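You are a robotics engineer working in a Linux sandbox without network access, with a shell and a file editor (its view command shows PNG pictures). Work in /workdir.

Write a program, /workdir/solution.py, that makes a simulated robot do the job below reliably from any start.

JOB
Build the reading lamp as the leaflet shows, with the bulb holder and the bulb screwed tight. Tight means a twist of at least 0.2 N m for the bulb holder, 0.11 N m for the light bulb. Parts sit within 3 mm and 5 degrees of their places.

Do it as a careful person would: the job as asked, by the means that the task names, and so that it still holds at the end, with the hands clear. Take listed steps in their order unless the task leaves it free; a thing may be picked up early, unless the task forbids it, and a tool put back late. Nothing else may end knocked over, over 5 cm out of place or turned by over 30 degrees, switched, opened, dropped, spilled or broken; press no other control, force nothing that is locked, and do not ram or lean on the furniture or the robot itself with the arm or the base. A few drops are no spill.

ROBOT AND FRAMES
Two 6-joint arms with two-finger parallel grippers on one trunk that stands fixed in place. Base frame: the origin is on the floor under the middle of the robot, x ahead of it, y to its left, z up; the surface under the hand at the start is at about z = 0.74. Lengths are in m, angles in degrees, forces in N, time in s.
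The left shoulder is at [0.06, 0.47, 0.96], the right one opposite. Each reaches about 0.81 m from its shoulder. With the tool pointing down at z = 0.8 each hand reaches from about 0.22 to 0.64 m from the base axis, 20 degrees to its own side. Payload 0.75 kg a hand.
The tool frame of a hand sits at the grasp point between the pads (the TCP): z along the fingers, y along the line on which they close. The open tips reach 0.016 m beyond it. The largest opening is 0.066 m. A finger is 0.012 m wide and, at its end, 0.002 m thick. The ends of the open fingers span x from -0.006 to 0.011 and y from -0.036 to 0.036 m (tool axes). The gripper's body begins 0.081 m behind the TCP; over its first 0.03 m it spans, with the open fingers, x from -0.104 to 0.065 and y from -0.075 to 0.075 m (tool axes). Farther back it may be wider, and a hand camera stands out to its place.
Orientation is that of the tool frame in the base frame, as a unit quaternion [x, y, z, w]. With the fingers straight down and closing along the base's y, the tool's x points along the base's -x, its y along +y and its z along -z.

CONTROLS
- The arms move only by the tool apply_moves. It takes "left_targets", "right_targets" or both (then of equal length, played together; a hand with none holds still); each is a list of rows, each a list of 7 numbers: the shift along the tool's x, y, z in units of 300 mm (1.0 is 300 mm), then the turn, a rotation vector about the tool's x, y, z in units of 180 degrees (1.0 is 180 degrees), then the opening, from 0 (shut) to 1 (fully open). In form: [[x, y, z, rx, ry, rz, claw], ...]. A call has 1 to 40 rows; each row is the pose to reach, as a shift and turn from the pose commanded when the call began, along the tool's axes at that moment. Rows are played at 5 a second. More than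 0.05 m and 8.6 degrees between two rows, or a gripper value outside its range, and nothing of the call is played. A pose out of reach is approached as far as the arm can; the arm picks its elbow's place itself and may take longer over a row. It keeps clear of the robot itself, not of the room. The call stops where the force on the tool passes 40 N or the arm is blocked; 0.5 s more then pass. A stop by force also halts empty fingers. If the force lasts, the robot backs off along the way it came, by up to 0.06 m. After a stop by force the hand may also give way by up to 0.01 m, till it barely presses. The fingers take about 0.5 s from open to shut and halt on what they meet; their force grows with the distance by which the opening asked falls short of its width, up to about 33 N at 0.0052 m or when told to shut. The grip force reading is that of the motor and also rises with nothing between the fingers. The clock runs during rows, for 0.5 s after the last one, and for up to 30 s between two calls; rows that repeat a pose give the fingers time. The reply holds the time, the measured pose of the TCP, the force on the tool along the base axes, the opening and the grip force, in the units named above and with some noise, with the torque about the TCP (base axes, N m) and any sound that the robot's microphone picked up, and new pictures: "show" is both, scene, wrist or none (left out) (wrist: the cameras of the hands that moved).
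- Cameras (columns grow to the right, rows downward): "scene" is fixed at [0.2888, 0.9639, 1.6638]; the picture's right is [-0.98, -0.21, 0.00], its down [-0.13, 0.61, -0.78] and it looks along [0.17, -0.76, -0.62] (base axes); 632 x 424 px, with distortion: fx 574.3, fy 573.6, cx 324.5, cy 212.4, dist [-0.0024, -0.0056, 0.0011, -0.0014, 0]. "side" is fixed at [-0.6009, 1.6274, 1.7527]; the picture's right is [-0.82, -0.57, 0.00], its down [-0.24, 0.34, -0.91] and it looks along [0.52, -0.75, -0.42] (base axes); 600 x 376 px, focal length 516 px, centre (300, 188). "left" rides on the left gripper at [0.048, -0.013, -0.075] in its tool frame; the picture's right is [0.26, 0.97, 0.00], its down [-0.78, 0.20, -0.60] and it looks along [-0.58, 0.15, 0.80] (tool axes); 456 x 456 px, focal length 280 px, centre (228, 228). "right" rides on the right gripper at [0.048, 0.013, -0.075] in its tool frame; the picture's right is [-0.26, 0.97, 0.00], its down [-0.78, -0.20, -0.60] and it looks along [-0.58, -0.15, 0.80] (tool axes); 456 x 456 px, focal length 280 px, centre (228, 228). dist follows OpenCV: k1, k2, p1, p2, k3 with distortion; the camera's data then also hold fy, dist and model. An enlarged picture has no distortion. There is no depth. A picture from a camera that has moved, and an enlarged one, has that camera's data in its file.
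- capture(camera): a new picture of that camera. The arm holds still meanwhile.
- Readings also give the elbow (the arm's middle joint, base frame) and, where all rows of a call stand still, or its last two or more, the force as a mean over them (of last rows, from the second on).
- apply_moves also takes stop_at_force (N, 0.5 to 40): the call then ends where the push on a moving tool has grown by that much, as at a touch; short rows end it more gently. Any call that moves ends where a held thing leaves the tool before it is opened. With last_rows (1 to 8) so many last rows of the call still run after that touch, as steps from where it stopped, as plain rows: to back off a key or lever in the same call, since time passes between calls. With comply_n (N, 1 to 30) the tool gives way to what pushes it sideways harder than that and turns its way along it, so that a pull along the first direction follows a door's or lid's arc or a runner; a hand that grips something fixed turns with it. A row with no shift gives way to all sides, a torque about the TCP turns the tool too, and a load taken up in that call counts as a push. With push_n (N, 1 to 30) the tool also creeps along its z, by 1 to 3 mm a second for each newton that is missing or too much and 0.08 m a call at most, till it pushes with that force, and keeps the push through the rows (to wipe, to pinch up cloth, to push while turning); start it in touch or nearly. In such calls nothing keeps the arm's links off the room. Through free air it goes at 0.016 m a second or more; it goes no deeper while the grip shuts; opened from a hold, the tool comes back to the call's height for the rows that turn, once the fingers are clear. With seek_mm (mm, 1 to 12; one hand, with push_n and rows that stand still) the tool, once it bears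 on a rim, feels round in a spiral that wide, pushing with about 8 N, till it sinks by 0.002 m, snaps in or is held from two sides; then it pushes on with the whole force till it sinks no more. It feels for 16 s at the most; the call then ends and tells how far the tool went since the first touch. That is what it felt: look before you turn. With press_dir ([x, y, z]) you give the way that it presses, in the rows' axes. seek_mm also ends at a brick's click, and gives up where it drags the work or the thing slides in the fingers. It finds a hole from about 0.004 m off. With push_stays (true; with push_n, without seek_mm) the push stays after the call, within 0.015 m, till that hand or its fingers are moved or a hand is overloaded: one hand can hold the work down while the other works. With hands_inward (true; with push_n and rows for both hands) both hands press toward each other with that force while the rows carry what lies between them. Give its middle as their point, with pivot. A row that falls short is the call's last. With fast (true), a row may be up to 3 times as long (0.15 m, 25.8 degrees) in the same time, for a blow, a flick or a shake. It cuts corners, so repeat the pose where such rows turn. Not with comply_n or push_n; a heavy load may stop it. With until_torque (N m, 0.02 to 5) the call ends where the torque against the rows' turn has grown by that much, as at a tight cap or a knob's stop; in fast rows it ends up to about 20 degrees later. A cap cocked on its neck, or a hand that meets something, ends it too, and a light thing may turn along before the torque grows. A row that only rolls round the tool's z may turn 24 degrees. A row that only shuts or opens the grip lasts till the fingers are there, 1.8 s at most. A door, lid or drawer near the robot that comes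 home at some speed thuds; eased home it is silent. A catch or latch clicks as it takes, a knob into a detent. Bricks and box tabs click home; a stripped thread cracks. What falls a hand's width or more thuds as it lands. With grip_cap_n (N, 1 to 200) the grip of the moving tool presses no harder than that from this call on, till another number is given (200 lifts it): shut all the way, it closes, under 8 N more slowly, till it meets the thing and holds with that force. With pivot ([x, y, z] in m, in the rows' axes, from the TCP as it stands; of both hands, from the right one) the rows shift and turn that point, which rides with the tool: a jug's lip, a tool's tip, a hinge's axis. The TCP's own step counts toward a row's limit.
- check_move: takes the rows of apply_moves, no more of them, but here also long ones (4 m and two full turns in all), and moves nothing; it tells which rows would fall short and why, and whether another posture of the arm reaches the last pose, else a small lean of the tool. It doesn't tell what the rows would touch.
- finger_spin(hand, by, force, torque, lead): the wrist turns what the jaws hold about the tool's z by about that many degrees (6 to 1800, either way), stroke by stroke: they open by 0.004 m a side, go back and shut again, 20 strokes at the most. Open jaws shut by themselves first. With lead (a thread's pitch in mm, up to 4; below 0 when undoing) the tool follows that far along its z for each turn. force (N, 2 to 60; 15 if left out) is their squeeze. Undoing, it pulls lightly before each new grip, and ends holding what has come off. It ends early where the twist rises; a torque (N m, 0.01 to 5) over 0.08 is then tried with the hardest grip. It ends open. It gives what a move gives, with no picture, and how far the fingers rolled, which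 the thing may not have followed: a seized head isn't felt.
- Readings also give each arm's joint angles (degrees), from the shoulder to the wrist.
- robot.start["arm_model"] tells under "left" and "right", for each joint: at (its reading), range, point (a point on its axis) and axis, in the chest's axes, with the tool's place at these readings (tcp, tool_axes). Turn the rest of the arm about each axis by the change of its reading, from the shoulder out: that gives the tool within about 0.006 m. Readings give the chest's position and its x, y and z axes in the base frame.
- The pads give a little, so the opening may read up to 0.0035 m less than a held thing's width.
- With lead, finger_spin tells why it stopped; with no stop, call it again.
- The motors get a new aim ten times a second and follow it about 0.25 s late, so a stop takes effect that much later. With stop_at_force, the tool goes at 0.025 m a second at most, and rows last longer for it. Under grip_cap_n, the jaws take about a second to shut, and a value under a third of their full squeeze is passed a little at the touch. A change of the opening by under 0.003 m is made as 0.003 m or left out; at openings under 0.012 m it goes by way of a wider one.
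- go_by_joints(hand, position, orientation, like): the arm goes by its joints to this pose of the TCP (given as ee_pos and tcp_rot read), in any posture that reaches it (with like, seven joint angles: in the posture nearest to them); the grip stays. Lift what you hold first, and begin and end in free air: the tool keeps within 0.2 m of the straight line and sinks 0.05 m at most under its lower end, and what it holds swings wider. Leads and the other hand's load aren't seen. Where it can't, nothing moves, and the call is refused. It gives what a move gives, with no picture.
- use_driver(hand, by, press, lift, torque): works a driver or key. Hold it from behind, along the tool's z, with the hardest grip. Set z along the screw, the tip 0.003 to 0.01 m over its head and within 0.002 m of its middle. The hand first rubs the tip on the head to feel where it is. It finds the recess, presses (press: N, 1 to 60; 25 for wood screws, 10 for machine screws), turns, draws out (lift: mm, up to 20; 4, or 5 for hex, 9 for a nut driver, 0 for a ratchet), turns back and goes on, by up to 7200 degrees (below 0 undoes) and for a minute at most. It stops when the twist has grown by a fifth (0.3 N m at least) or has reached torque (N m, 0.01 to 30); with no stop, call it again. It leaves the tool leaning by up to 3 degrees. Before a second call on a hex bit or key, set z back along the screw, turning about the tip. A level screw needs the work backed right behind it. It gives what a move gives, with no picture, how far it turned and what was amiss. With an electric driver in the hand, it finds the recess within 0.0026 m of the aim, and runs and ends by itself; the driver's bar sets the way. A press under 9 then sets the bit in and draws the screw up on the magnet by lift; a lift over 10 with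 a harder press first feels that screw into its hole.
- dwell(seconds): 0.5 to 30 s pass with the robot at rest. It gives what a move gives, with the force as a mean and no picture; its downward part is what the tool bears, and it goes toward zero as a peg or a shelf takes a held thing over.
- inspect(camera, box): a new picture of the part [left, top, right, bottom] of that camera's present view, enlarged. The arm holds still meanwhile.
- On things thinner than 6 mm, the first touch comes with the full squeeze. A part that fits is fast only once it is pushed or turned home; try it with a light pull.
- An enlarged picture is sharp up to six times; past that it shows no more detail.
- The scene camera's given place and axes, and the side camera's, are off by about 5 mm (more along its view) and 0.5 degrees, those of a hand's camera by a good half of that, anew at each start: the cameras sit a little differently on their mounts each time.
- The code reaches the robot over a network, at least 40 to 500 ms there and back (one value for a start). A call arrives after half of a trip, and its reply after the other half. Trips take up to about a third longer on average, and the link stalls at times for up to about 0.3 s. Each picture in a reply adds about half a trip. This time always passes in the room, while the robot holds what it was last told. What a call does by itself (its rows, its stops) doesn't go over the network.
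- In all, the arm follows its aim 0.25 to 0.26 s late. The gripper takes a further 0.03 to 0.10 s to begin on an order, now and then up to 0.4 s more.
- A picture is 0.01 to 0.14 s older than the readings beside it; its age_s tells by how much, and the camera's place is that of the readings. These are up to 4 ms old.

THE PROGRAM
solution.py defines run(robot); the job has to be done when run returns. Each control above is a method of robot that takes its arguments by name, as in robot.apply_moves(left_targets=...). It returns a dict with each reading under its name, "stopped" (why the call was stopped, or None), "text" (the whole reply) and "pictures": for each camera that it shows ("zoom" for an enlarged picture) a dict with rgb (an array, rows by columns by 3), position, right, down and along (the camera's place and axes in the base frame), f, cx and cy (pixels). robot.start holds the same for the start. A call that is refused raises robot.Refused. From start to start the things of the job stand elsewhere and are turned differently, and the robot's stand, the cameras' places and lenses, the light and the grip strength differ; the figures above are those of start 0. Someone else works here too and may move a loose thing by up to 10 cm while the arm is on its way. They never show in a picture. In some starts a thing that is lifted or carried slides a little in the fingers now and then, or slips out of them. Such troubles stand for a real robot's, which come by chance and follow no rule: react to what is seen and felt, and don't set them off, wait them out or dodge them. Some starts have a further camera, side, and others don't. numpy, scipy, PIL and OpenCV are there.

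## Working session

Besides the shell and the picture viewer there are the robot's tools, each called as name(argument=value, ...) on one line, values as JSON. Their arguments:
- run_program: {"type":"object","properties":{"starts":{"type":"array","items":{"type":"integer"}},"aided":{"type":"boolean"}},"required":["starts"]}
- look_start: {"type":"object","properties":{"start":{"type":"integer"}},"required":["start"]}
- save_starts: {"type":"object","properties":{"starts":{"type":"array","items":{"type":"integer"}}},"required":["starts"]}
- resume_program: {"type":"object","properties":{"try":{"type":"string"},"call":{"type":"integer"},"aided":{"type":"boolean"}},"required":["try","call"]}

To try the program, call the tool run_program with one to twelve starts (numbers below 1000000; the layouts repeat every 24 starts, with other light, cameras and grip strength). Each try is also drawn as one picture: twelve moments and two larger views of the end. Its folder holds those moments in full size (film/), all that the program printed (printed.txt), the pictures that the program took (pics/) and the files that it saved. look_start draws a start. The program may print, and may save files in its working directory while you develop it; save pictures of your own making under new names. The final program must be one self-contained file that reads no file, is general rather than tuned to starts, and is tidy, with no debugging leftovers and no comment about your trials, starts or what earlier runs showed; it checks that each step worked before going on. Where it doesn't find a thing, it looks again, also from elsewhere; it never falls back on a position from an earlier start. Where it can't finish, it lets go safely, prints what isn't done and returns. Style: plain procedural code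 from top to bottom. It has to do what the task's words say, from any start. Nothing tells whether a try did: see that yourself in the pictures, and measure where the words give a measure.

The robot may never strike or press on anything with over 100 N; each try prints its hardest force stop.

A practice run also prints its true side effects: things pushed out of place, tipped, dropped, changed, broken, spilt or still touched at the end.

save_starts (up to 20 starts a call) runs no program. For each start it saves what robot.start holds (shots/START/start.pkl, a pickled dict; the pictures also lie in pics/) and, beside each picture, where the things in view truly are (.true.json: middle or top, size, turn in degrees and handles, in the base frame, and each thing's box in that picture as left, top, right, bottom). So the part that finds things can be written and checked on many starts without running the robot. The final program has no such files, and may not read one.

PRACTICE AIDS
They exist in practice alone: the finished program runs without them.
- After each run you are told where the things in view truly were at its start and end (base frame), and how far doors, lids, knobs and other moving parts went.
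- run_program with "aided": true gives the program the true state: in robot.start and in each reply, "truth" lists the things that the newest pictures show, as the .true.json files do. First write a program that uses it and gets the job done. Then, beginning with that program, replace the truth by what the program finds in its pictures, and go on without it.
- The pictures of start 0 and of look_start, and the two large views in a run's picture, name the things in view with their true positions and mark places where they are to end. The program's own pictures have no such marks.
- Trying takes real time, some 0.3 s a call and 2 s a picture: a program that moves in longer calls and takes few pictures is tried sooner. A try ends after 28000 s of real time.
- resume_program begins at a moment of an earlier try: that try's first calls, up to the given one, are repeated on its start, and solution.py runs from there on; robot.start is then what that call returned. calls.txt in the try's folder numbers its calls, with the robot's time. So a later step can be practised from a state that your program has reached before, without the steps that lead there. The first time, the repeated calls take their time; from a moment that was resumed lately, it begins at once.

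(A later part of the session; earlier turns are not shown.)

run_program(starts=[218,219,220,221,222,223,224,225,226,227,228,229], aided=false)

```text
start 218: the program ran to its end; ended at 1240 s after 747 calls; force stops 0; side effects: none; picture: runs/055_start218/film.png
truly, at the start (base frame, m): lamp foot middle [0.551, -0.087, 0.823], turned -96.0 degrees; brass collar middle [0.565, 0.197, 0.752], turned -7.0 degrees; cherry ball middle [0.675, 0.275, 0.764], turned -7.0 degrees; brass ring middle [0.466, 0.209, 0.751], turned -7.0 degrees; marble drum middle [0.665, 0.185, 0.758], turned -7.0 degrees; brass ring middle [0.576, 0.287, 0.751], turned -7.0 degrees; cherry cone middle [0.477, 0.298, 0.76], turned -7.0 degrees; brass dish middle [0.449, -0.293, 0.753], turned 5.0 degrees; opal sleeve middle [0.529, -0.285, 0.794], turned 5.0 degrees; lamp shade middle [0.646, -0.325, 0.775], turned 5.0 degrees; bulb holder middle [0.533, -0.385, 0.763], turned 5.0 degrees; light bulb middle [0.468, -0.391, 0.779], turned 5.0 degrees; grey bead tray middle [0.571, 0.242, 0.747], turned -97.0 degrees; spindle middle [0.495, 0.54, 0.796], turned 0.0 degrees; spindle middle [0.495, 0.59, 0.796], turned 0.0 degrees
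truly, at the end (base frame, m): lamp foot middle [0.293, -0.084, 0.823], turned -76.0 degrees; brass collar middle [0.293, -0.084, 0.776], turned -50.0 degrees; cherry ball middle [0.293, -0.084, 0.8], turned -61.0 degrees; brass ring middle [0.293, -0.084, 0.858], turned -51.0 degrees; marble drum middle [0.293, -0.084, 0.84], turned -58.0 degrees; brass ring middle [0.293, -0.084, 0.823], turned -62.0 degrees; cherry cone middle [0.293, -0.085, 0.877], turned -62.0 degrees; brass dish middle [0.293, -0.085, 0.898], turned 27.0 degrees; opal sleeve middle [0.293, -0.085, 0.943], turned 43.0 degrees; lamp shade middle [0.293, -0.085, 0.991], turned 50.0 degrees; bulb holder middle [0.293, -0.084, 0.912], turned 17.0 degrees; light bulb middle [0.293, -0.084, 0.944], turned 43.0 degrees; spindle middle [0.495, 0.54, 0.796], turned 0.0 degrees; spindle middle [0.495, 0.59, 0.796], turned 0.0 degrees; grey shade tray middle [0.568, -0.332, 0.752], turned -85.0 degrees
The lamp is built: the holder bore a twist of 0.34 N m, the bulb 0.32 N m.

start 219: the program ran to its end; ended at 1446 s after 812 calls; force stops 0; side effects: none; picture: runs/055_start219/film.png
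truly, at the start (base frame, m): lamp foot middle [0.57, -0.053, 0.823], turned -69.0 degrees; brass collar middle [0.586, 0.193, 0.752], turned 11.0 degrees; cherry ball middle [0.667, 0.3, 0.764], turned 11.0 degrees; brass ring middle [0.488, 0.174, 0.751], turned 11.0 degrees; marble drum middle [0.684, 0.212, 0.758], turned 11.0 degrees; brass ring middle [0.569, 0.281, 0.751], turned 11.0 degrees; cherry cone middle [0.471, 0.262, 0.76], turned 11.0 degrees; brass dish middle [0.464, -0.316, 0.753], turned -4.0 degrees; opal sleeve middle [0.543, -0.321, 0.794], turned -4.0 degrees; lamp shade middle [0.653, -0.378, 0.775], turned -4.0 degrees; bulb holder middle [0.532, -0.42, 0.763], turned -4.0 degrees; light bulb middle [0.467, -0.416, 0.779], turned -4.0 degrees; grey shade tray middle [0.575, -0.373, 0.752], turned -94.0 degrees; grey bead tray middle [0.577, 0.237, 0.747], turned -79.0 degrees
truly, at the end (base frame, m): lamp foot middle [0.293, -0.089, 0.823], turned -42.0 degrees; brass collar middle [0.293, -0.09, 0.776], turned -25.0 degrees; cherry ball middle [0.293, -0.089, 0.8], turned -54.0 degrees; brass ring middle [0.293, -0.089, 0.823], turned -23.0 degrees; marble drum middle [0.293, -0.089, 0.84], turned -36.0 degrees; brass ring middle [0.293, -0.089, 0.858], turned -34.0 degrees; cherry cone middle [0.293, -0.089, 0.877], turned -28.0 degrees; brass dish middle [0.293, -0.089, 0.898], turned 29.0 degrees; opal sleeve middle [0.293, -0.09, 0.943], turned 38.0 degrees; lamp shade middle [0.293, -0.09, 0.991], turned 46.0 degrees; bulb holder middle [0.293, -0.089, 0.912], turned 34.0 degrees; light bulb middle [0.293, -0.089, 0.945], turned 45.0 degrees; divider middle [0.385, 0.543, 0.784], turned -90.0 degrees; brass finial middle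 [0.275, 0.53, 0.754], turned 0.0 degrees; divider middle [0.385, 0.591, 0.784], turned -90.0 degrees; brass finial middle [0.275, 0.58, 0.754], turned 0.0 degrees
Looking again, as the left arm stopped (left hand): the held thing left the tool; the commanded pose is now the measured one.
The lamp is built: the holder bore a twist of 0.31 N m, the bulb 0.34 N m.

start 220: the program ran to its end; ended at 1295 s after 757 calls; force stops 0; side effects: none; picture: runs/055_start220/film.png
truly, at the start (base frame, m): lamp foot middle [0.565, -0.093, 0.823], turned -104.0 degrees; brass collar middle [0.569, 0.21, 0.752], turned -5.0 degrees; cherry ball middle [0.676, 0.291, 0.764], turned -5.0 degrees; brass ring middle [0.469, 0.218, 0.751], turned -5.0 degrees; marble drum middle [0.668, 0.202, 0.758], turned -5.0 degrees; brass ring middle [0.576, 0.3, 0.751], turned -5.0 degrees; cherry cone middle [0.476, 0.308, 0.76], turned -5.0 degrees; brass dish middle [0.451, -0.34, 0.753], turned 9.0 degrees; opal sleeve middle [0.53, -0.328, 0.794], turned 9.0 degrees; lamp shade middle [0.65, -0.359, 0.775], turned 9.0 degrees; bulb holder middle [0.541, -0.427, 0.763], turned 9.0 degrees; light bulb middle [0.477, -0.437, 0.779], turned 9.0 degrees; grey shade tray middle [0.573, -0.371, 0.752], turned -81.0 degrees
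truly, at the end (base frame, m): lamp foot middle [0.287, -0.085, 0.823], turned -79.0 degrees; brass collar middle [0.287, -0.085, 0.776], turned -48.0 degrees; cherry ball middle [0.286, -0.085, 0.8], turned -54.0 degrees; brass ring middle [0.286, -0.085, 0.823], turned -44.0 degrees; marble drum middle [0.287, -0.085, 0.84], turned -53.0 degrees; brass ring middle [0.287, -0.085, 0.858], turned -59.0 degrees; cherry cone middle [0.287, -0.085, 0.877], turned -58.0 degrees; brass dish middle [0.287, -0.085, 0.898], turned 40.0 degrees; opal sleeve middle [0.287, -0.085, 0.943], turned 51.0 degrees; lamp shade middle [0.287, -0.085, 0.991], turned 58.0 degrees; bulb holder middle [0.287, -0.085, 0.912], turned 40.0 degrees; light bulb middle [0.287, -0.085, 0.945], turned 48.0 degrees; divider middle [0.385, 0.543, 0.784], turned -90.0 degrees; brass finial middle [0.275, 0.53, 0.754], turned 0.0 degrees; divider middle [0.385, 0.591, 0.784], turned -90.0 degrees; brass finial middle [0.275, 0.58, 0.754], turned 0.0 degrees
The lamp is built: the holder bore a twist of 0.28 N m, the bulb 0.34 N m.

start 221: the program ran to its end; ended at 1240 s after 756 calls; force stops 0; side effects: none; picture: runs/055_start221/film.png
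truly, at the start (base frame, m): lamp foot middle [0.553, -0.064, 0.823], turned -89.0 degrees; brass collar middle [0.568, 0.174, 0.752], turned -1.0 degrees; cherry ball middle [0.669, 0.262, 0.764], turned -1.0 degrees; brass ring middle [0.468, 0.176, 0.751], turned -1.0 degrees; marble drum middle [0.668, 0.172, 0.758], turned -1.0 degrees; brass ring middle [0.569, 0.264, 0.751], turned -1.0 degrees; cherry cone middle [0.469, 0.266, 0.76], turned -1.0 degrees; brass dish middle [0.453, -0.317, 0.753], turned 2.0 degrees; opal sleeve middle [0.533, -0.314, 0.794], turned 2.0 degrees; lamp shade middle [0.648, -0.361, 0.775], turned 2.0 degrees; bulb holder middle [0.532, -0.415, 0.763], turned 2.0 degrees; light bulb middle [0.467, -0.417, 0.779], turned 2.0 degrees; grey bead tray middle [0.568, 0.219, 0.747], turned -91.0 degrees; grey shade tray middle [0.57, -0.363, 0.752], turned -88.0 degrees
truly, at the end (base frame, m): lamp foot middle [0.309, -0.1, 0.823], turned -76.0 degrees; brass collar middle [0.309, -0.101, 0.776], turned -43.0 degrees; cherry ball middle [0.309, -0.101, 0.8], turned -53.0 degrees; brass ring middle [0.309, -0.1, 0.823], turned -35.0 degrees; marble drum middle [0.309, -0.101, 0.84], turned -47.0 degrees; brass ring middle [0.309, -0.101, 0.858], turned -54.0 degrees; cherry cone middle [0.309, -0.1, 0.877], turned -49.0 degrees; brass dish middle [0.309, -0.1, 0.898], turned 29.0 degrees; opal sleeve middle [0.309, -0.1, 0.943], turned 40.0 degrees; lamp shade middle [0.308, -0.1, 0.991], turned 47.0 degrees; bulb holder middle [0.309, -0.1, 0.912], turned 35.0 degrees; light bulb middle [0.309, -0.1, 0.945], turned 41.0 degrees; divider middle [0.385, 0.543, 0.784], turned -90.0 degrees; divider middle [0.385, 0.591, 0.784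], turned -90.0 degrees; spindle middle [0.495, 0.54, 0.796], turned 0.0 degrees; divider middle [0.385, 0.639, 0.784], turned -90.0 degrees
The lamp is built: the holder bore a twist of 0.26 N m, the bulb 0.32 N m.

start 222: the program ran to its end; ended at 1367 s after 771 calls; force stops 0; side effects: none; picture: runs/055_start222/film.png
truly, at the start (base frame, m): lamp foot middle [0.545, -0.053, 0.823], turned -85.0 degrees; brass collar middle [0.573, 0.194, 0.752], turned 3.0 degrees; cherry ball middle [0.668, 0.29, 0.764], turned 3.0 degrees; brass ring middle [0.474, 0.189, 0.751], turned 3.0 degrees; marble drum middle [0.673, 0.2, 0.758], turned 3.0 degrees; brass ring middle [0.568, 0.284, 0.751], turned 3.0 degrees; cherry cone middle [0.469, 0.278, 0.76], turned 3.0 degrees; brass dish middle [0.458, -0.311, 0.753], turned -2.0 degrees; opal sleeve middle [0.538, -0.313, 0.794], turned -2.0 degrees; lamp shade middle [0.65, -0.366, 0.775], turned -2.0 degrees; bulb holder middle [0.53, -0.413, 0.763], turned -2.0 degrees; light bulb middle [0.466, -0.411, 0.779], turned -2.0 degrees; grey shade tray middle [0.572, -0.364, 0.752], turned -92.0 degrees; grey bead tray middle [0.571, 0.239, 0.747], turned -87.0 degrees
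truly, at the end (base frame, m): lamp foot middle [0.302, -0.087, 0.823], turned -67.0 degrees; brass collar middle [0.302, -0.087, 0.776], turned -37.0 degrees; cherry ball middle [0.302, -0.087, 0.8], turned -51.0 degrees; brass ring middle [0.302, -0.087, 0.823], turned -30.0 degrees; marble drum middle [0.302, -0.087, 0.84], turned -43.0 degrees; brass ring middle [0.302, -0.087, 0.858], turned -47.0 degrees; cherry cone middle [0.302, -0.087, 0.877], turned -43.0 degrees; brass dish middle [0.302, -0.087, 0.898], turned -27.0 degrees; opal sleeve middle [0.301, -0.088, 0.943], turned 39.0 degrees; lamp shade middle [0.301, -0.087, 0.991], turned 47.0 degrees; bulb holder middle [0.302, -0.087, 0.912], turned 34.0 degrees; light bulb middle [0.302, -0.087, 0.945], turned 40.0 degrees; divider middle [0.385, 0.543, 0.784], turned -90.0 degrees; brass finial middle [0.275, 0.53, 0.754], turned 0.0 degrees; divider middle [0.385, 0.591, 0.784], turned -90.0 degrees; spindle middle [0.495, 0.54, 0.796], turned 0.0 degrees
Looking again, as the dish is no longer where it was seen.
The lamp is built: the holder bore a twist of 0.29 N m, the bulb 0.36 N m.

start 223: the program ran to its end; ended at 1277 s after 768 calls; force stops 0; side effects: none; picture: runs/055_start223/film.png
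truly, at the start (base frame, m): lamp foot middle [0.569, -0.103, 0.823], turned -96.0 degrees; brass collar middle [0.569, 0.2, 0.752], turned 10.0 degrees; cherry ball middle [0.652, 0.306, 0.764], turned 10.0 degrees; brass ring middle [0.471, 0.183, 0.751], turned 10.0 degrees; marble drum middle [0.667, 0.218, 0.758], turned 10.0 degrees; brass ring middle [0.553, 0.289, 0.751], turned 10.0 degrees; cherry cone middle [0.455, 0.272, 0.76], turned 10.0 degrees; brass dish middle [0.455, -0.349, 0.753], turned 2.0 degrees; opal sleeve middle [0.535, -0.345, 0.794], turned 2.0 degrees; lamp shade middle [0.65, -0.39, 0.775], turned 2.0 degrees; bulb holder middle [0.534, -0.445, 0.763], turned 2.0 degrees; light bulb middle [0.469, -0.448, 0.779], turned 2.0 degrees
truly, at the end (base frame, m): lamp foot middle [0.295, -0.089, 0.823], turned -70.0 degrees; brass collar middle [0.295, -0.088, 0.776], turned -32.0 degrees; cherry ball middle [0.295, -0.088, 0.8], turned -53.0 degrees; brass ring middle [0.296, -0.089, 0.823], turned -25.0 degrees; marble drum middle [0.295, -0.088, 0.84], turned -38.0 degrees; brass ring middle [0.295, -0.088, 0.858], turned -42.0 degrees; cherry cone middle [0.296, -0.088, 0.877], turned -38.0 degrees; brass dish middle [0.296, -0.089, 0.898], turned 39.0 degrees; opal sleeve middle [0.296, -0.088, 0.943], turned 46.0 degrees; lamp shade middle [0.295, -0.089, 0.991], turned 50.0 degrees; bulb holder middle [0.295, -0.089, 0.912], turned 25.0 degrees; light bulb middle [0.295, -0.089, 0.945], turned 48.0 degrees; divider middle [0.385, 0.543, 0.784], turned -90.0 degrees; brass finial middle [0.275, 0.53, 0.754], turned 0.0 degrees; divider middle [0.385, 0.591, 0.784], turned -90.0 degrees; brass finial middle [0.275, 0.58, 0.754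], turned 0.0 degrees
Looking again, as the right arm stopped in row 7 (right hand): the held thing left the tool; the commanded pose is now the measured one.
The lamp is built: the holder bore a twist of 0.35 N m, the bulb 0.44 N m.

start 224: the program ran to its end; ended at 1275 s after 772 calls; force stops 0; side effects: none; picture: runs/055_start224/film.png
truly, at the start (base frame, m): lamp foot middle [0.551, -0.093, 0.823], turned -83.0 degrees; brass collar middle [0.559, 0.18, 0.752], turned 5.0 degrees; cherry ball middle [0.65, 0.278, 0.764], turned 5.0 degrees; brass ring middle [0.46, 0.17, 0.751], turned 5.0 degrees; marble drum middle [0.659, 0.189, 0.758], turned 5.0 degrees; brass ring middle [0.551, 0.269, 0.751], turned 5.0 degrees; cherry cone middle [0.451, 0.26, 0.76], turned 5.0 degrees; brass dish middle [0.451, -0.337, 0.753], turned 4.0 degrees; opal sleeve middle [0.531, -0.331, 0.794], turned 4.0 degrees; lamp shade middle [0.647, -0.374, 0.775], turned 4.0 degrees; bulb holder middle [0.532, -0.431, 0.763], turned 4.0 degrees; light bulb middle [0.467, -0.436, 0.779], turned 4.0 degrees; grey shade tray middle [0.569, -0.379, 0.752], turned -86.0 degrees
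truly, at the end (base frame, m): lamp foot middle [0.303, -0.094, 0.823], turned -53.0 degrees; brass collar middle [0.303, -0.094, 0.776], turned -26.0 degrees; cherry ball middle [0.304, -0.094, 0.8], turned -44.0 degrees; brass ring middle [0.303, -0.094, 0.823], turned -24.0 degrees; marble drum middle [0.303, -0.095, 0.84], turned -34.0 degrees; brass ring middle [0.303, -0.094, 0.858], turned -46.0 degrees; cherry cone middle [0.303, -0.094, 0.877], turned -36.0 degrees; brass dish middle [0.303, -0.094, 0.898], turned 61.0 degrees; opal sleeve middle [0.304, -0.093, 0.943], turned 46.0 degrees; lamp shade middle [0.303, -0.093, 0.991], turned 51.0 degrees; bulb holder middle [0.303, -0.094, 0.912], turned 40.0 degrees; light bulb middle [0.303, -0.094, 0.945], turned 49.0 degrees; divider middle [0.385, 0.543, 0.784], turned -90.0 degrees; brass finial middle [0.275, 0.53, 0.754], turned 0.0 degrees; divider middle [0.385, 0.591, 0.784], turned -90.0 degrees; brass finial middle [0.275, 0.58, 0.754], turned 0.0 degrees
The lamp is built: the holder bore a twist of 0.30 N m, the bulb 0.36 N m.

start 225: the program ran to its end; ended at 1384 s after 766 calls; force stops 0; side effects: none; picture: runs/055_start225/film.png
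truly, at the start (base frame, m): lamp foot middle [0.548, -0.036, 0.823], turned -94.0 degrees; brass collar middle [0.58, 0.171, 0.752], turned -3.0 degrees; cherry ball middle [0.685, 0.256, 0.764], turned -3.0 degrees; brass ring middle [0.48, 0.176, 0.751], turned -3.0 degrees; marble drum middle [0.68, 0.167, 0.758], turned -3.0 degrees; brass ring middle [0.585, 0.261, 0.751], turned -3.0 degrees; cherry cone middle [0.485, 0.266, 0.76], turned -3.0 degrees; brass dish middle [0.455, -0.3, 0.753], turned 0.0 degrees; opal sleeve middle [0.535, -0.3, 0.794], turned 0.0 degrees; lamp shade middle [0.648, -0.35, 0.775], turned 0.0 degrees; bulb holder middle [0.53, -0.4, 0.763], turned 0.0 degrees; light bulb middle [0.465, -0.4, 0.779], turned 0.0 degrees; grey bead tray middle [0.583, 0.216, 0.747], turned -93.0 degrees; divider middle [0.385, 0.543, 0.784], turned -90.0 degrees; spindle middle [0.495, 0.54, 0.796], turned 0.0 degrees; grey shade tray middle [0.57, -0.35, 0.752], turned -90.0 degrees
truly, at the end (base frame, m): lamp foot middle [0.286, -0.085, 0.823], turned -80.0 degrees; brass collar middle [0.286, -0.086, 0.776], turned -43.0 degrees; cherry ball middle [0.286, -0.086, 0.8], turned -55.0 degrees; brass ring middle [0.286, -0.086, 0.823], turned -38.0 degrees; marble drum middle [0.286, -0.086, 0.84], turned -57.0 degrees; brass ring middle [0.286, -0.086, 0.858], turned -53.0 degrees; cherry cone middle [0.286, -0.085, 0.877], turned -43.0 degrees; brass dish middle [0.286, -0.085, 0.898], turned 34.0 degrees; opal sleeve middle [0.286, -0.085, 0.943], turned 39.0 degrees; lamp shade middle [0.286, -0.085, 0.991], turned 47.0 degrees; bulb holder middle [0.286, -0.085, 0.912], turned 31.0 degrees; light bulb middle [0.286, -0.085, 0.945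], turned 40.0 degrees; divider middle [0.385, 0.543, 0.784], turned -90.0 degrees; brass finial middle [0.275, 0.53, 0.754], turned 0.0 degrees; divider middle [0.385, 0.591, 0.784], turned -90.0 degrees; brass finial middle [0.275, 0.58, 0.754], turned 0.0 degrees
Looking again, as the cone is no longer where it was seen.
The lamp is built: the holder bore a twist of 0.32 N m, the bulb 0.30 N m.

start 226: the program ran to its end; ended at 1410 s after 770 calls; force stops 0; side effects: none; picture: runs/055_start226/film.png
truly, at the start (base frame, m): lamp foot middle [0.558, -0.023, 0.823], turned -117.0 degrees; brass collar middle [0.578, 0.181, 0.752], turned -6.0 degrees; cherry ball middle [0.686, 0.26, 0.764], turned -6.0 degrees; brass ring middle [0.478, 0.191, 0.751], turned -6.0 degrees; marble drum middle [0.677, 0.171, 0.758], turned -6.0 degrees; brass ring middle [0.587, 0.27, 0.751], turned -6.0 degrees; cherry cone middle [0.487, 0.28, 0.76], turned -6.0 degrees; brass dish middle [0.451, -0.344, 0.753], turned 8.0 degrees; opal sleeve middle [0.531, -0.332, 0.794], turned 8.0 degrees; lamp shade middle [0.649, -0.366, 0.775], turned 8.0 degrees; bulb holder middle [0.539, -0.432, 0.763], turned 8.0 degrees; light bulb middle [0.475, -0.441, 0.779], turned 8.0 degrees; grey bead tray middle [0.582, 0.225, 0.747], turned -96.0 degrees; divider middle [0.385, 0.543, 0.784], turned -90.0 degrees; spindle middle [0.495, 0.54, 0.796], turned 0.0 degrees; brass finial middle [0.275, 0.53, 0.754], turned 0.0 degrees
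truly, at the end (base frame, m): lamp foot middle [0.309, -0.1, 0.823], turned -106.0 degrees; brass collar middle [0.309, -0.1, 0.776], turned -48.0 degrees; cherry ball middle [0.309, -0.101, 0.8], turned -59.0 degrees; brass ring middle [0.309, -0.1, 0.823], turned -43.0 degrees; marble drum middle [0.309, -0.1, 0.84], turned -55.0 degrees; brass ring middle [0.309, -0.1, 0.858], turned -49.0 degrees; cherry cone middle [0.309, -0.1, 0.877], turned -56.0 degrees; brass dish middle [0.309, -0.1, 0.898], turned 36.0 degrees; opal sleeve middle [0.309, -0.1, 0.943], turned 47.0 degrees; lamp shade middle [0.309, -0.1, 0.991], turned 53.0 degrees; bulb holder middle [0.309, -0.1, 0.912], turned 41.0 degrees; light bulb middle [0.309, -0.1, 0.945], turned 50.0 degrees; divider middle [0.385, 0.543, 0.784], turned -90.0 degrees; brass finial middle [0.275, 0.53, 0.754], turned 0.0 degrees; divider middle [0.385, 0.591, 0.784], turned -90.0 degrees; brass finial middle [0.275, 0.58, 0.754], turned 0.0 degrees
Looking again, as the right arm fell short.
Looking again, as the ring is no longer where it was seen.
The lamp is built: the holder bore a twist of 0.26 N m, the bulb 0.28 N m.

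start 227: the program ran to its end; ended at 1394 s after 777 calls; force stops 0; side effects: none; picture: runs/055_start227/film.png
truly, at the start (base frame, m): lamp foot middle [0.56, -0.034, 0.823], turned -112.0 degrees; brass collar middle [0.556, 0.179, 0.752], turned -9.0 degrees; cherry ball middle [0.67, 0.251, 0.764], turned -9.0 degrees; brass ring middle [0.458, 0.196, 0.751], turned -9.0 degrees; marble drum middle [0.655, 0.163, 0.758], turned -9.0 degrees; brass ring middle [0.571, 0.268, 0.751], turned -9.0 degrees; cherry cone middle [0.472, 0.284, 0.76], turned -9.0 degrees; brass dish middle [0.455, -0.347, 0.753], turned 6.0 degrees; opal sleeve middle [0.535, -0.338, 0.794], turned 6.0 degrees; lamp shade middle [0.653, -0.376, 0.775], turned 6.0 degrees; bulb holder middle [0.54, -0.438, 0.763], turned 6.0 degrees; light bulb middle [0.476, -0.445, 0.779], turned 6.0 degrees; divider middle [0.385, 0.687, 0.784], turned -90.0 degrees; divider middle [0.385, 0.639, 0.784], turned -90.0 degrees; divider middle [0.385, 0.591, 0.784], turned -90.0 degrees; brass finial middle [0.275, 0.63, 0.754], turned 0.0 degrees
truly, at the end (base frame, m): lamp foot middle [0.299, -0.103, 0.823], turned -111.0 degrees; brass collar middle [0.299, -0.102, 0.776], turned -60.0 degrees; cherry ball middle [0.299, -0.103, 0.8], turned -69.0 degrees; brass ring middle [0.299, -0.102, 0.858], turned -63.0 degrees; marble drum middle [0.299, -0.103, 0.84], turned -72.0 degrees; brass ring middle [0.299, -0.103, 0.823], turned -74.0 degrees; cherry cone middle [0.299, -0.102, 0.877], turned -75.0 degrees; brass dish middle [0.298, -0.103, 0.898], turned 22.0 degrees; opal sleeve middle [0.298, -0.103, 0.943], turned 46.0 degrees; lamp shade middle [0.299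, -0.103, 0.991], turned 52.0 degrees; bulb holder middle [0.299, -0.103, 0.912], turned 30.0 degrees; light bulb middle [0.299, -0.103, 0.945], turned 46.0 degrees; divider middle [0.385, 0.543, 0.784], turned -90.0 degrees; brass finial middle [0.275, 0.53, 0.754], turned 0.0 degrees; divider middle [0.385, 0.591, 0.784], turned -90.0 degrees; brass finial middle [0.275, 0.58, 0.754], turned 0.0 degrees
The lamp is built: the holder bore a twist of 0.29 N m, the bulb 0.36 N m.

start 228: the program ran to its end; ended at 1305 s after 760 calls; force stops 0; side effects: none; picture: runs/055_start228/film.png
truly, at the start (base frame, m): lamp foot middle [0.566, -0.119, 0.823], turned -95.0 degrees; brass collar middle [0.56, 0.197, 0.752], turned 5.0 degrees; cherry ball middle [0.652, 0.295, 0.764], turned 5.0 degrees; brass ring middle [0.46, 0.189, 0.751], turned 5.0 degrees; marble drum middle [0.659, 0.205, 0.758], turned 5.0 degrees; brass ring middle [0.552, 0.287, 0.751], turned 5.0 degrees; cherry cone middle [0.453, 0.278, 0.76], turned 5.0 degrees; brass dish middle [0.465, -0.303, 0.753], turned -5.0 degrees; opal sleeve middle [0.545, -0.31, 0.794], turned -5.0 degrees; lamp shade middle [0.653, -0.369, 0.775], turned -5.0 degrees; bulb holder middle [0.532, -0.409, 0.763], turned -5.0 degrees; light bulb middle [0.467, -0.404, 0.779], turned -5.0 degrees; grey bead tray middle [0.556, 0.242, 0.747], turned -85.0 degrees; grey shade tray middle [0.576, -0.362, 0.752], turned -95.0 degrees; spindle middle [0.495, 0.54, 0.796], turned 0.0 degrees
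truly, at the end (base frame, m): lamp foot middle [0.286, -0.081, 0.823], turned -72.0 degrees; brass collar middle [0.286, -0.081, 0.776], turned -39.0 degrees; cherry ball middle [0.286, -0.081, 0.8], turned -51.0 degrees; brass ring middle [0.286, -0.081, 0.823], turned -29.0 degrees; marble drum middle [0.286, -0.081, 0.84], turned -45.0 degrees; brass ring middle [0.286, -0.081, 0.858], turned -48.0 degrees; cherry cone middle [0.286, -0.081, 0.877], turned -44.0 degrees; brass dish middle [0.286, -0.081, 0.898], turned 22.0 degrees; opal sleeve middle [0.286, -0.081, 0.943], turned 37.0 degrees; lamp shade middle [0.285, -0.081, 0.991], turned 45.0 degrees; bulb holder middle [0.286, -0.081, 0.912], turned 25.0 degrees; light bulb middle [0.286, -0.081, 0.945], turned 41.0 degrees; spindle middle [0.495, 0.54, 0.796], turned 0.0 degrees; grey shade tray middle [0.576, -0.362, 0.752], turned -95.0 degrees; grey bead tray middle [0.556, 0.242, 0.747], turned -85.0 degrees
The lamp is built: the holder bore a twist of 0.29 N m, the bulb 0.30 N m.

start 229: the program ran to its end; ended at 1442 s after 756 calls; force stops 0; side effects: none; picture: runs/055_start229/film.png
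truly, at the start (base frame, m): lamp foot middle [0.543, -0.025, 0.823], turned -114.0 degrees; brass collar middle [0.559, 0.17, 0.752], turned -6.0 degrees; cherry ball middle [0.667, 0.249, 0.764], turned -6.0 degrees; brass ring middle [0.459, 0.18, 0.751], turned -6.0 degrees; marble drum middle [0.658, 0.16, 0.758], turned -6.0 degrees; brass ring middle [0.568, 0.259, 0.751], turned -6.0 degrees; cherry cone middle [0.468, 0.269, 0.76], turned -6.0 degrees; brass dish middle [0.466, -0.35, 0.753], turned 1.0 degrees; opal sleeve middle [0.546, -0.349, 0.794], turned 1.0 degrees; lamp shade middle [0.659, -0.398, 0.775], turned 1.0 degrees; bulb holder middle [0.542, -0.449, 0.763], turned 1.0 degrees; light bulb middle [0.477, -0.45, 0.779], turned 1.0 degrees; grey bead tray middle [0.563, 0.215, 0.747], turned -96.0 degrees
truly, at the end (base frame, m): lamp foot middle [0.301, -0.093, 0.823], turned -100.0 degrees; brass collar middle [0.301, -0.093, 0.776], turned -44.0 degrees; cherry ball middle [0.302, -0.093, 0.8], turned -55.0 degrees; brass ring middle [0.301, -0.093, 0.823], turned -39.0 degrees; marble drum middle [0.301, -0.093, 0.84], turned -48.0 degrees; brass ring middle [0.301, -0.094, 0.858], turned -55.0 degrees; cherry cone middle [0.301, -0.094, 0.877], turned -54.0 degrees; brass dish middle [0.301, -0.094, 0.898], turned 34.0 degrees; opal sleeve middle [0.301, -0.094, 0.943], turned 44.0 degrees; lamp shade middle [0.3, -0.095, 0.991], turned 50.0 degrees; bulb holder middle [0.301, -0.093, 0.912], turned 41.0 degrees; light bulb middle [0.301, -0.093, 0.945], turned 49.0 degrees; spindle middle [0.495, 0.54, 0.796], turned 0.0 degrees; spindle middle [0.495, 0.59, 0.796], turned 0.0 degrees; grey shade tray middle [0.581, -0.399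, 0.752], turned -89.0 degrees
Looking again, as the collar is no longer where it was seen.
The lamp is built: the holder bore a twist of 0.26 N m, the bulb 0.36 N m.
```

View /workdir/runs/055_start219/film.png

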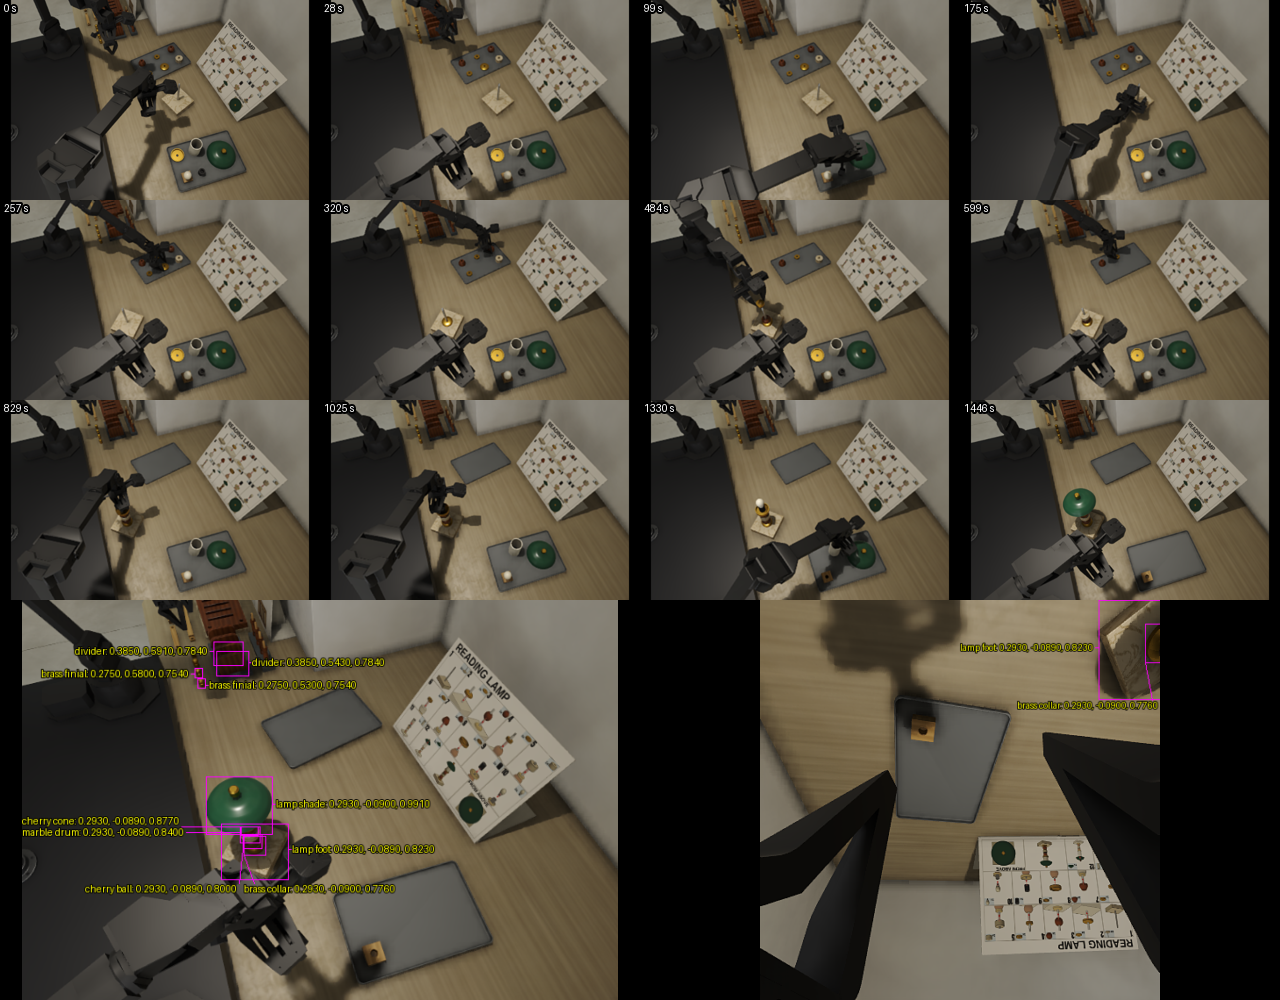

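View /workdir/runs/055_start223/film.png

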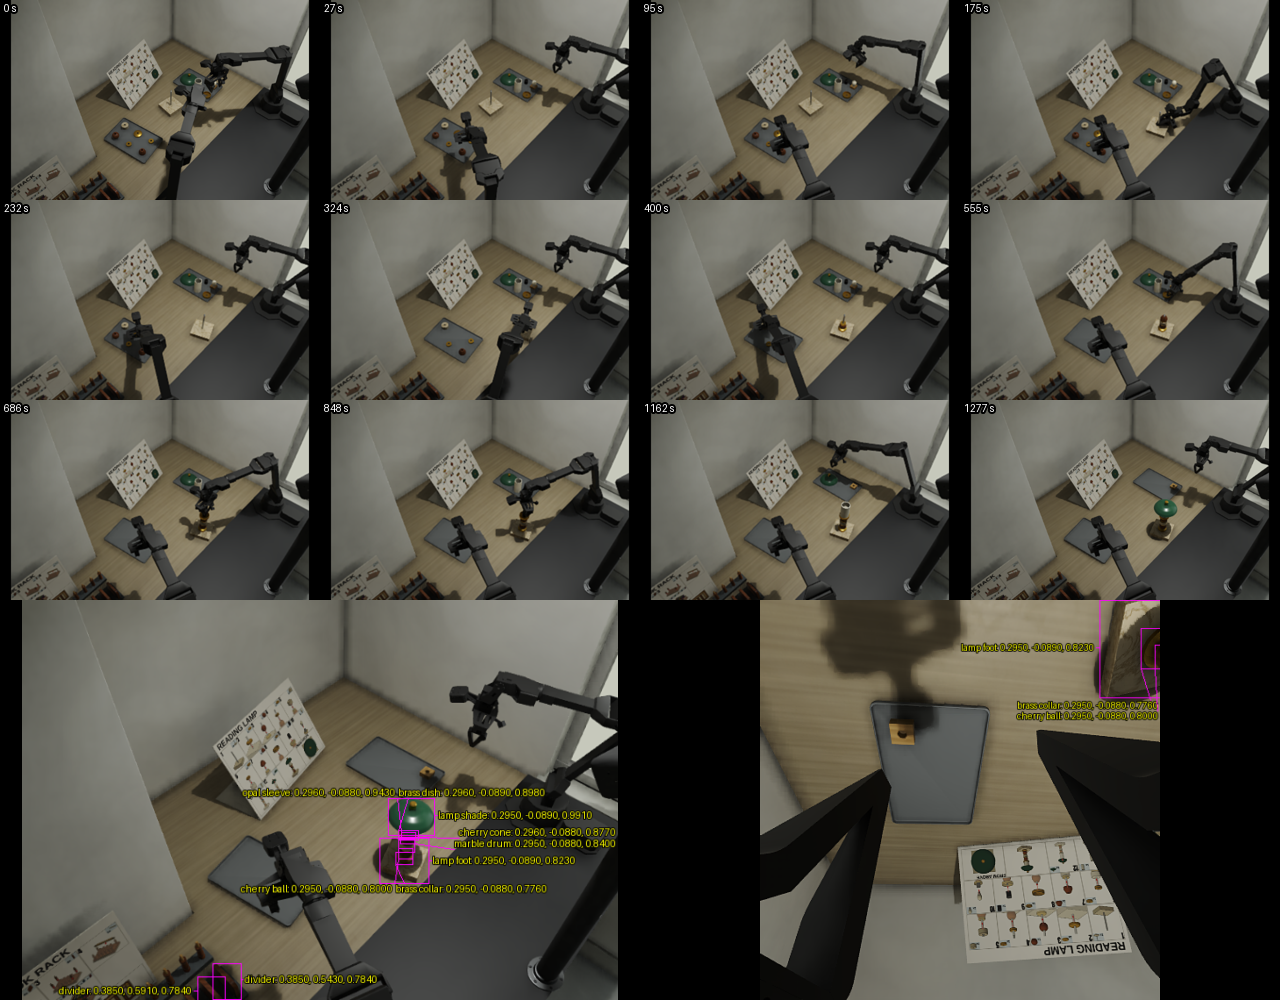

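```bash
cd /workdir; ls runs/055_start219 runs/055_start219/film; for s in 219 223 226; do echo == $s; grep -n -i "stop\|reach\|left the tool" runs/055_start$s/calls.txt | cut -c1-260 | head; done; head -5 runs/055_start219/calls.txt | cut -c1-200; cmp solution.py final_v10.py
```

```text
runs/055_start219:
calls.txt
film
film.png
pics
printed.txt
solution.py

runs/055_start219/film:
00_0s.png
01_28s.png
02_99s.png
03_175s.png
04_257s.png
05_320s.png
06_484s.png
07_599s.png
08_829s.png
09_1025s.png
10_1330s.png
11_1446s.png
== 219
== 223
== 226
1 1.6 s go_by_joints
2 2.8 s dwell
3 4.6 s go_by_joints
4 5.7 s dwell
5 7.4 s go_by_joints
```

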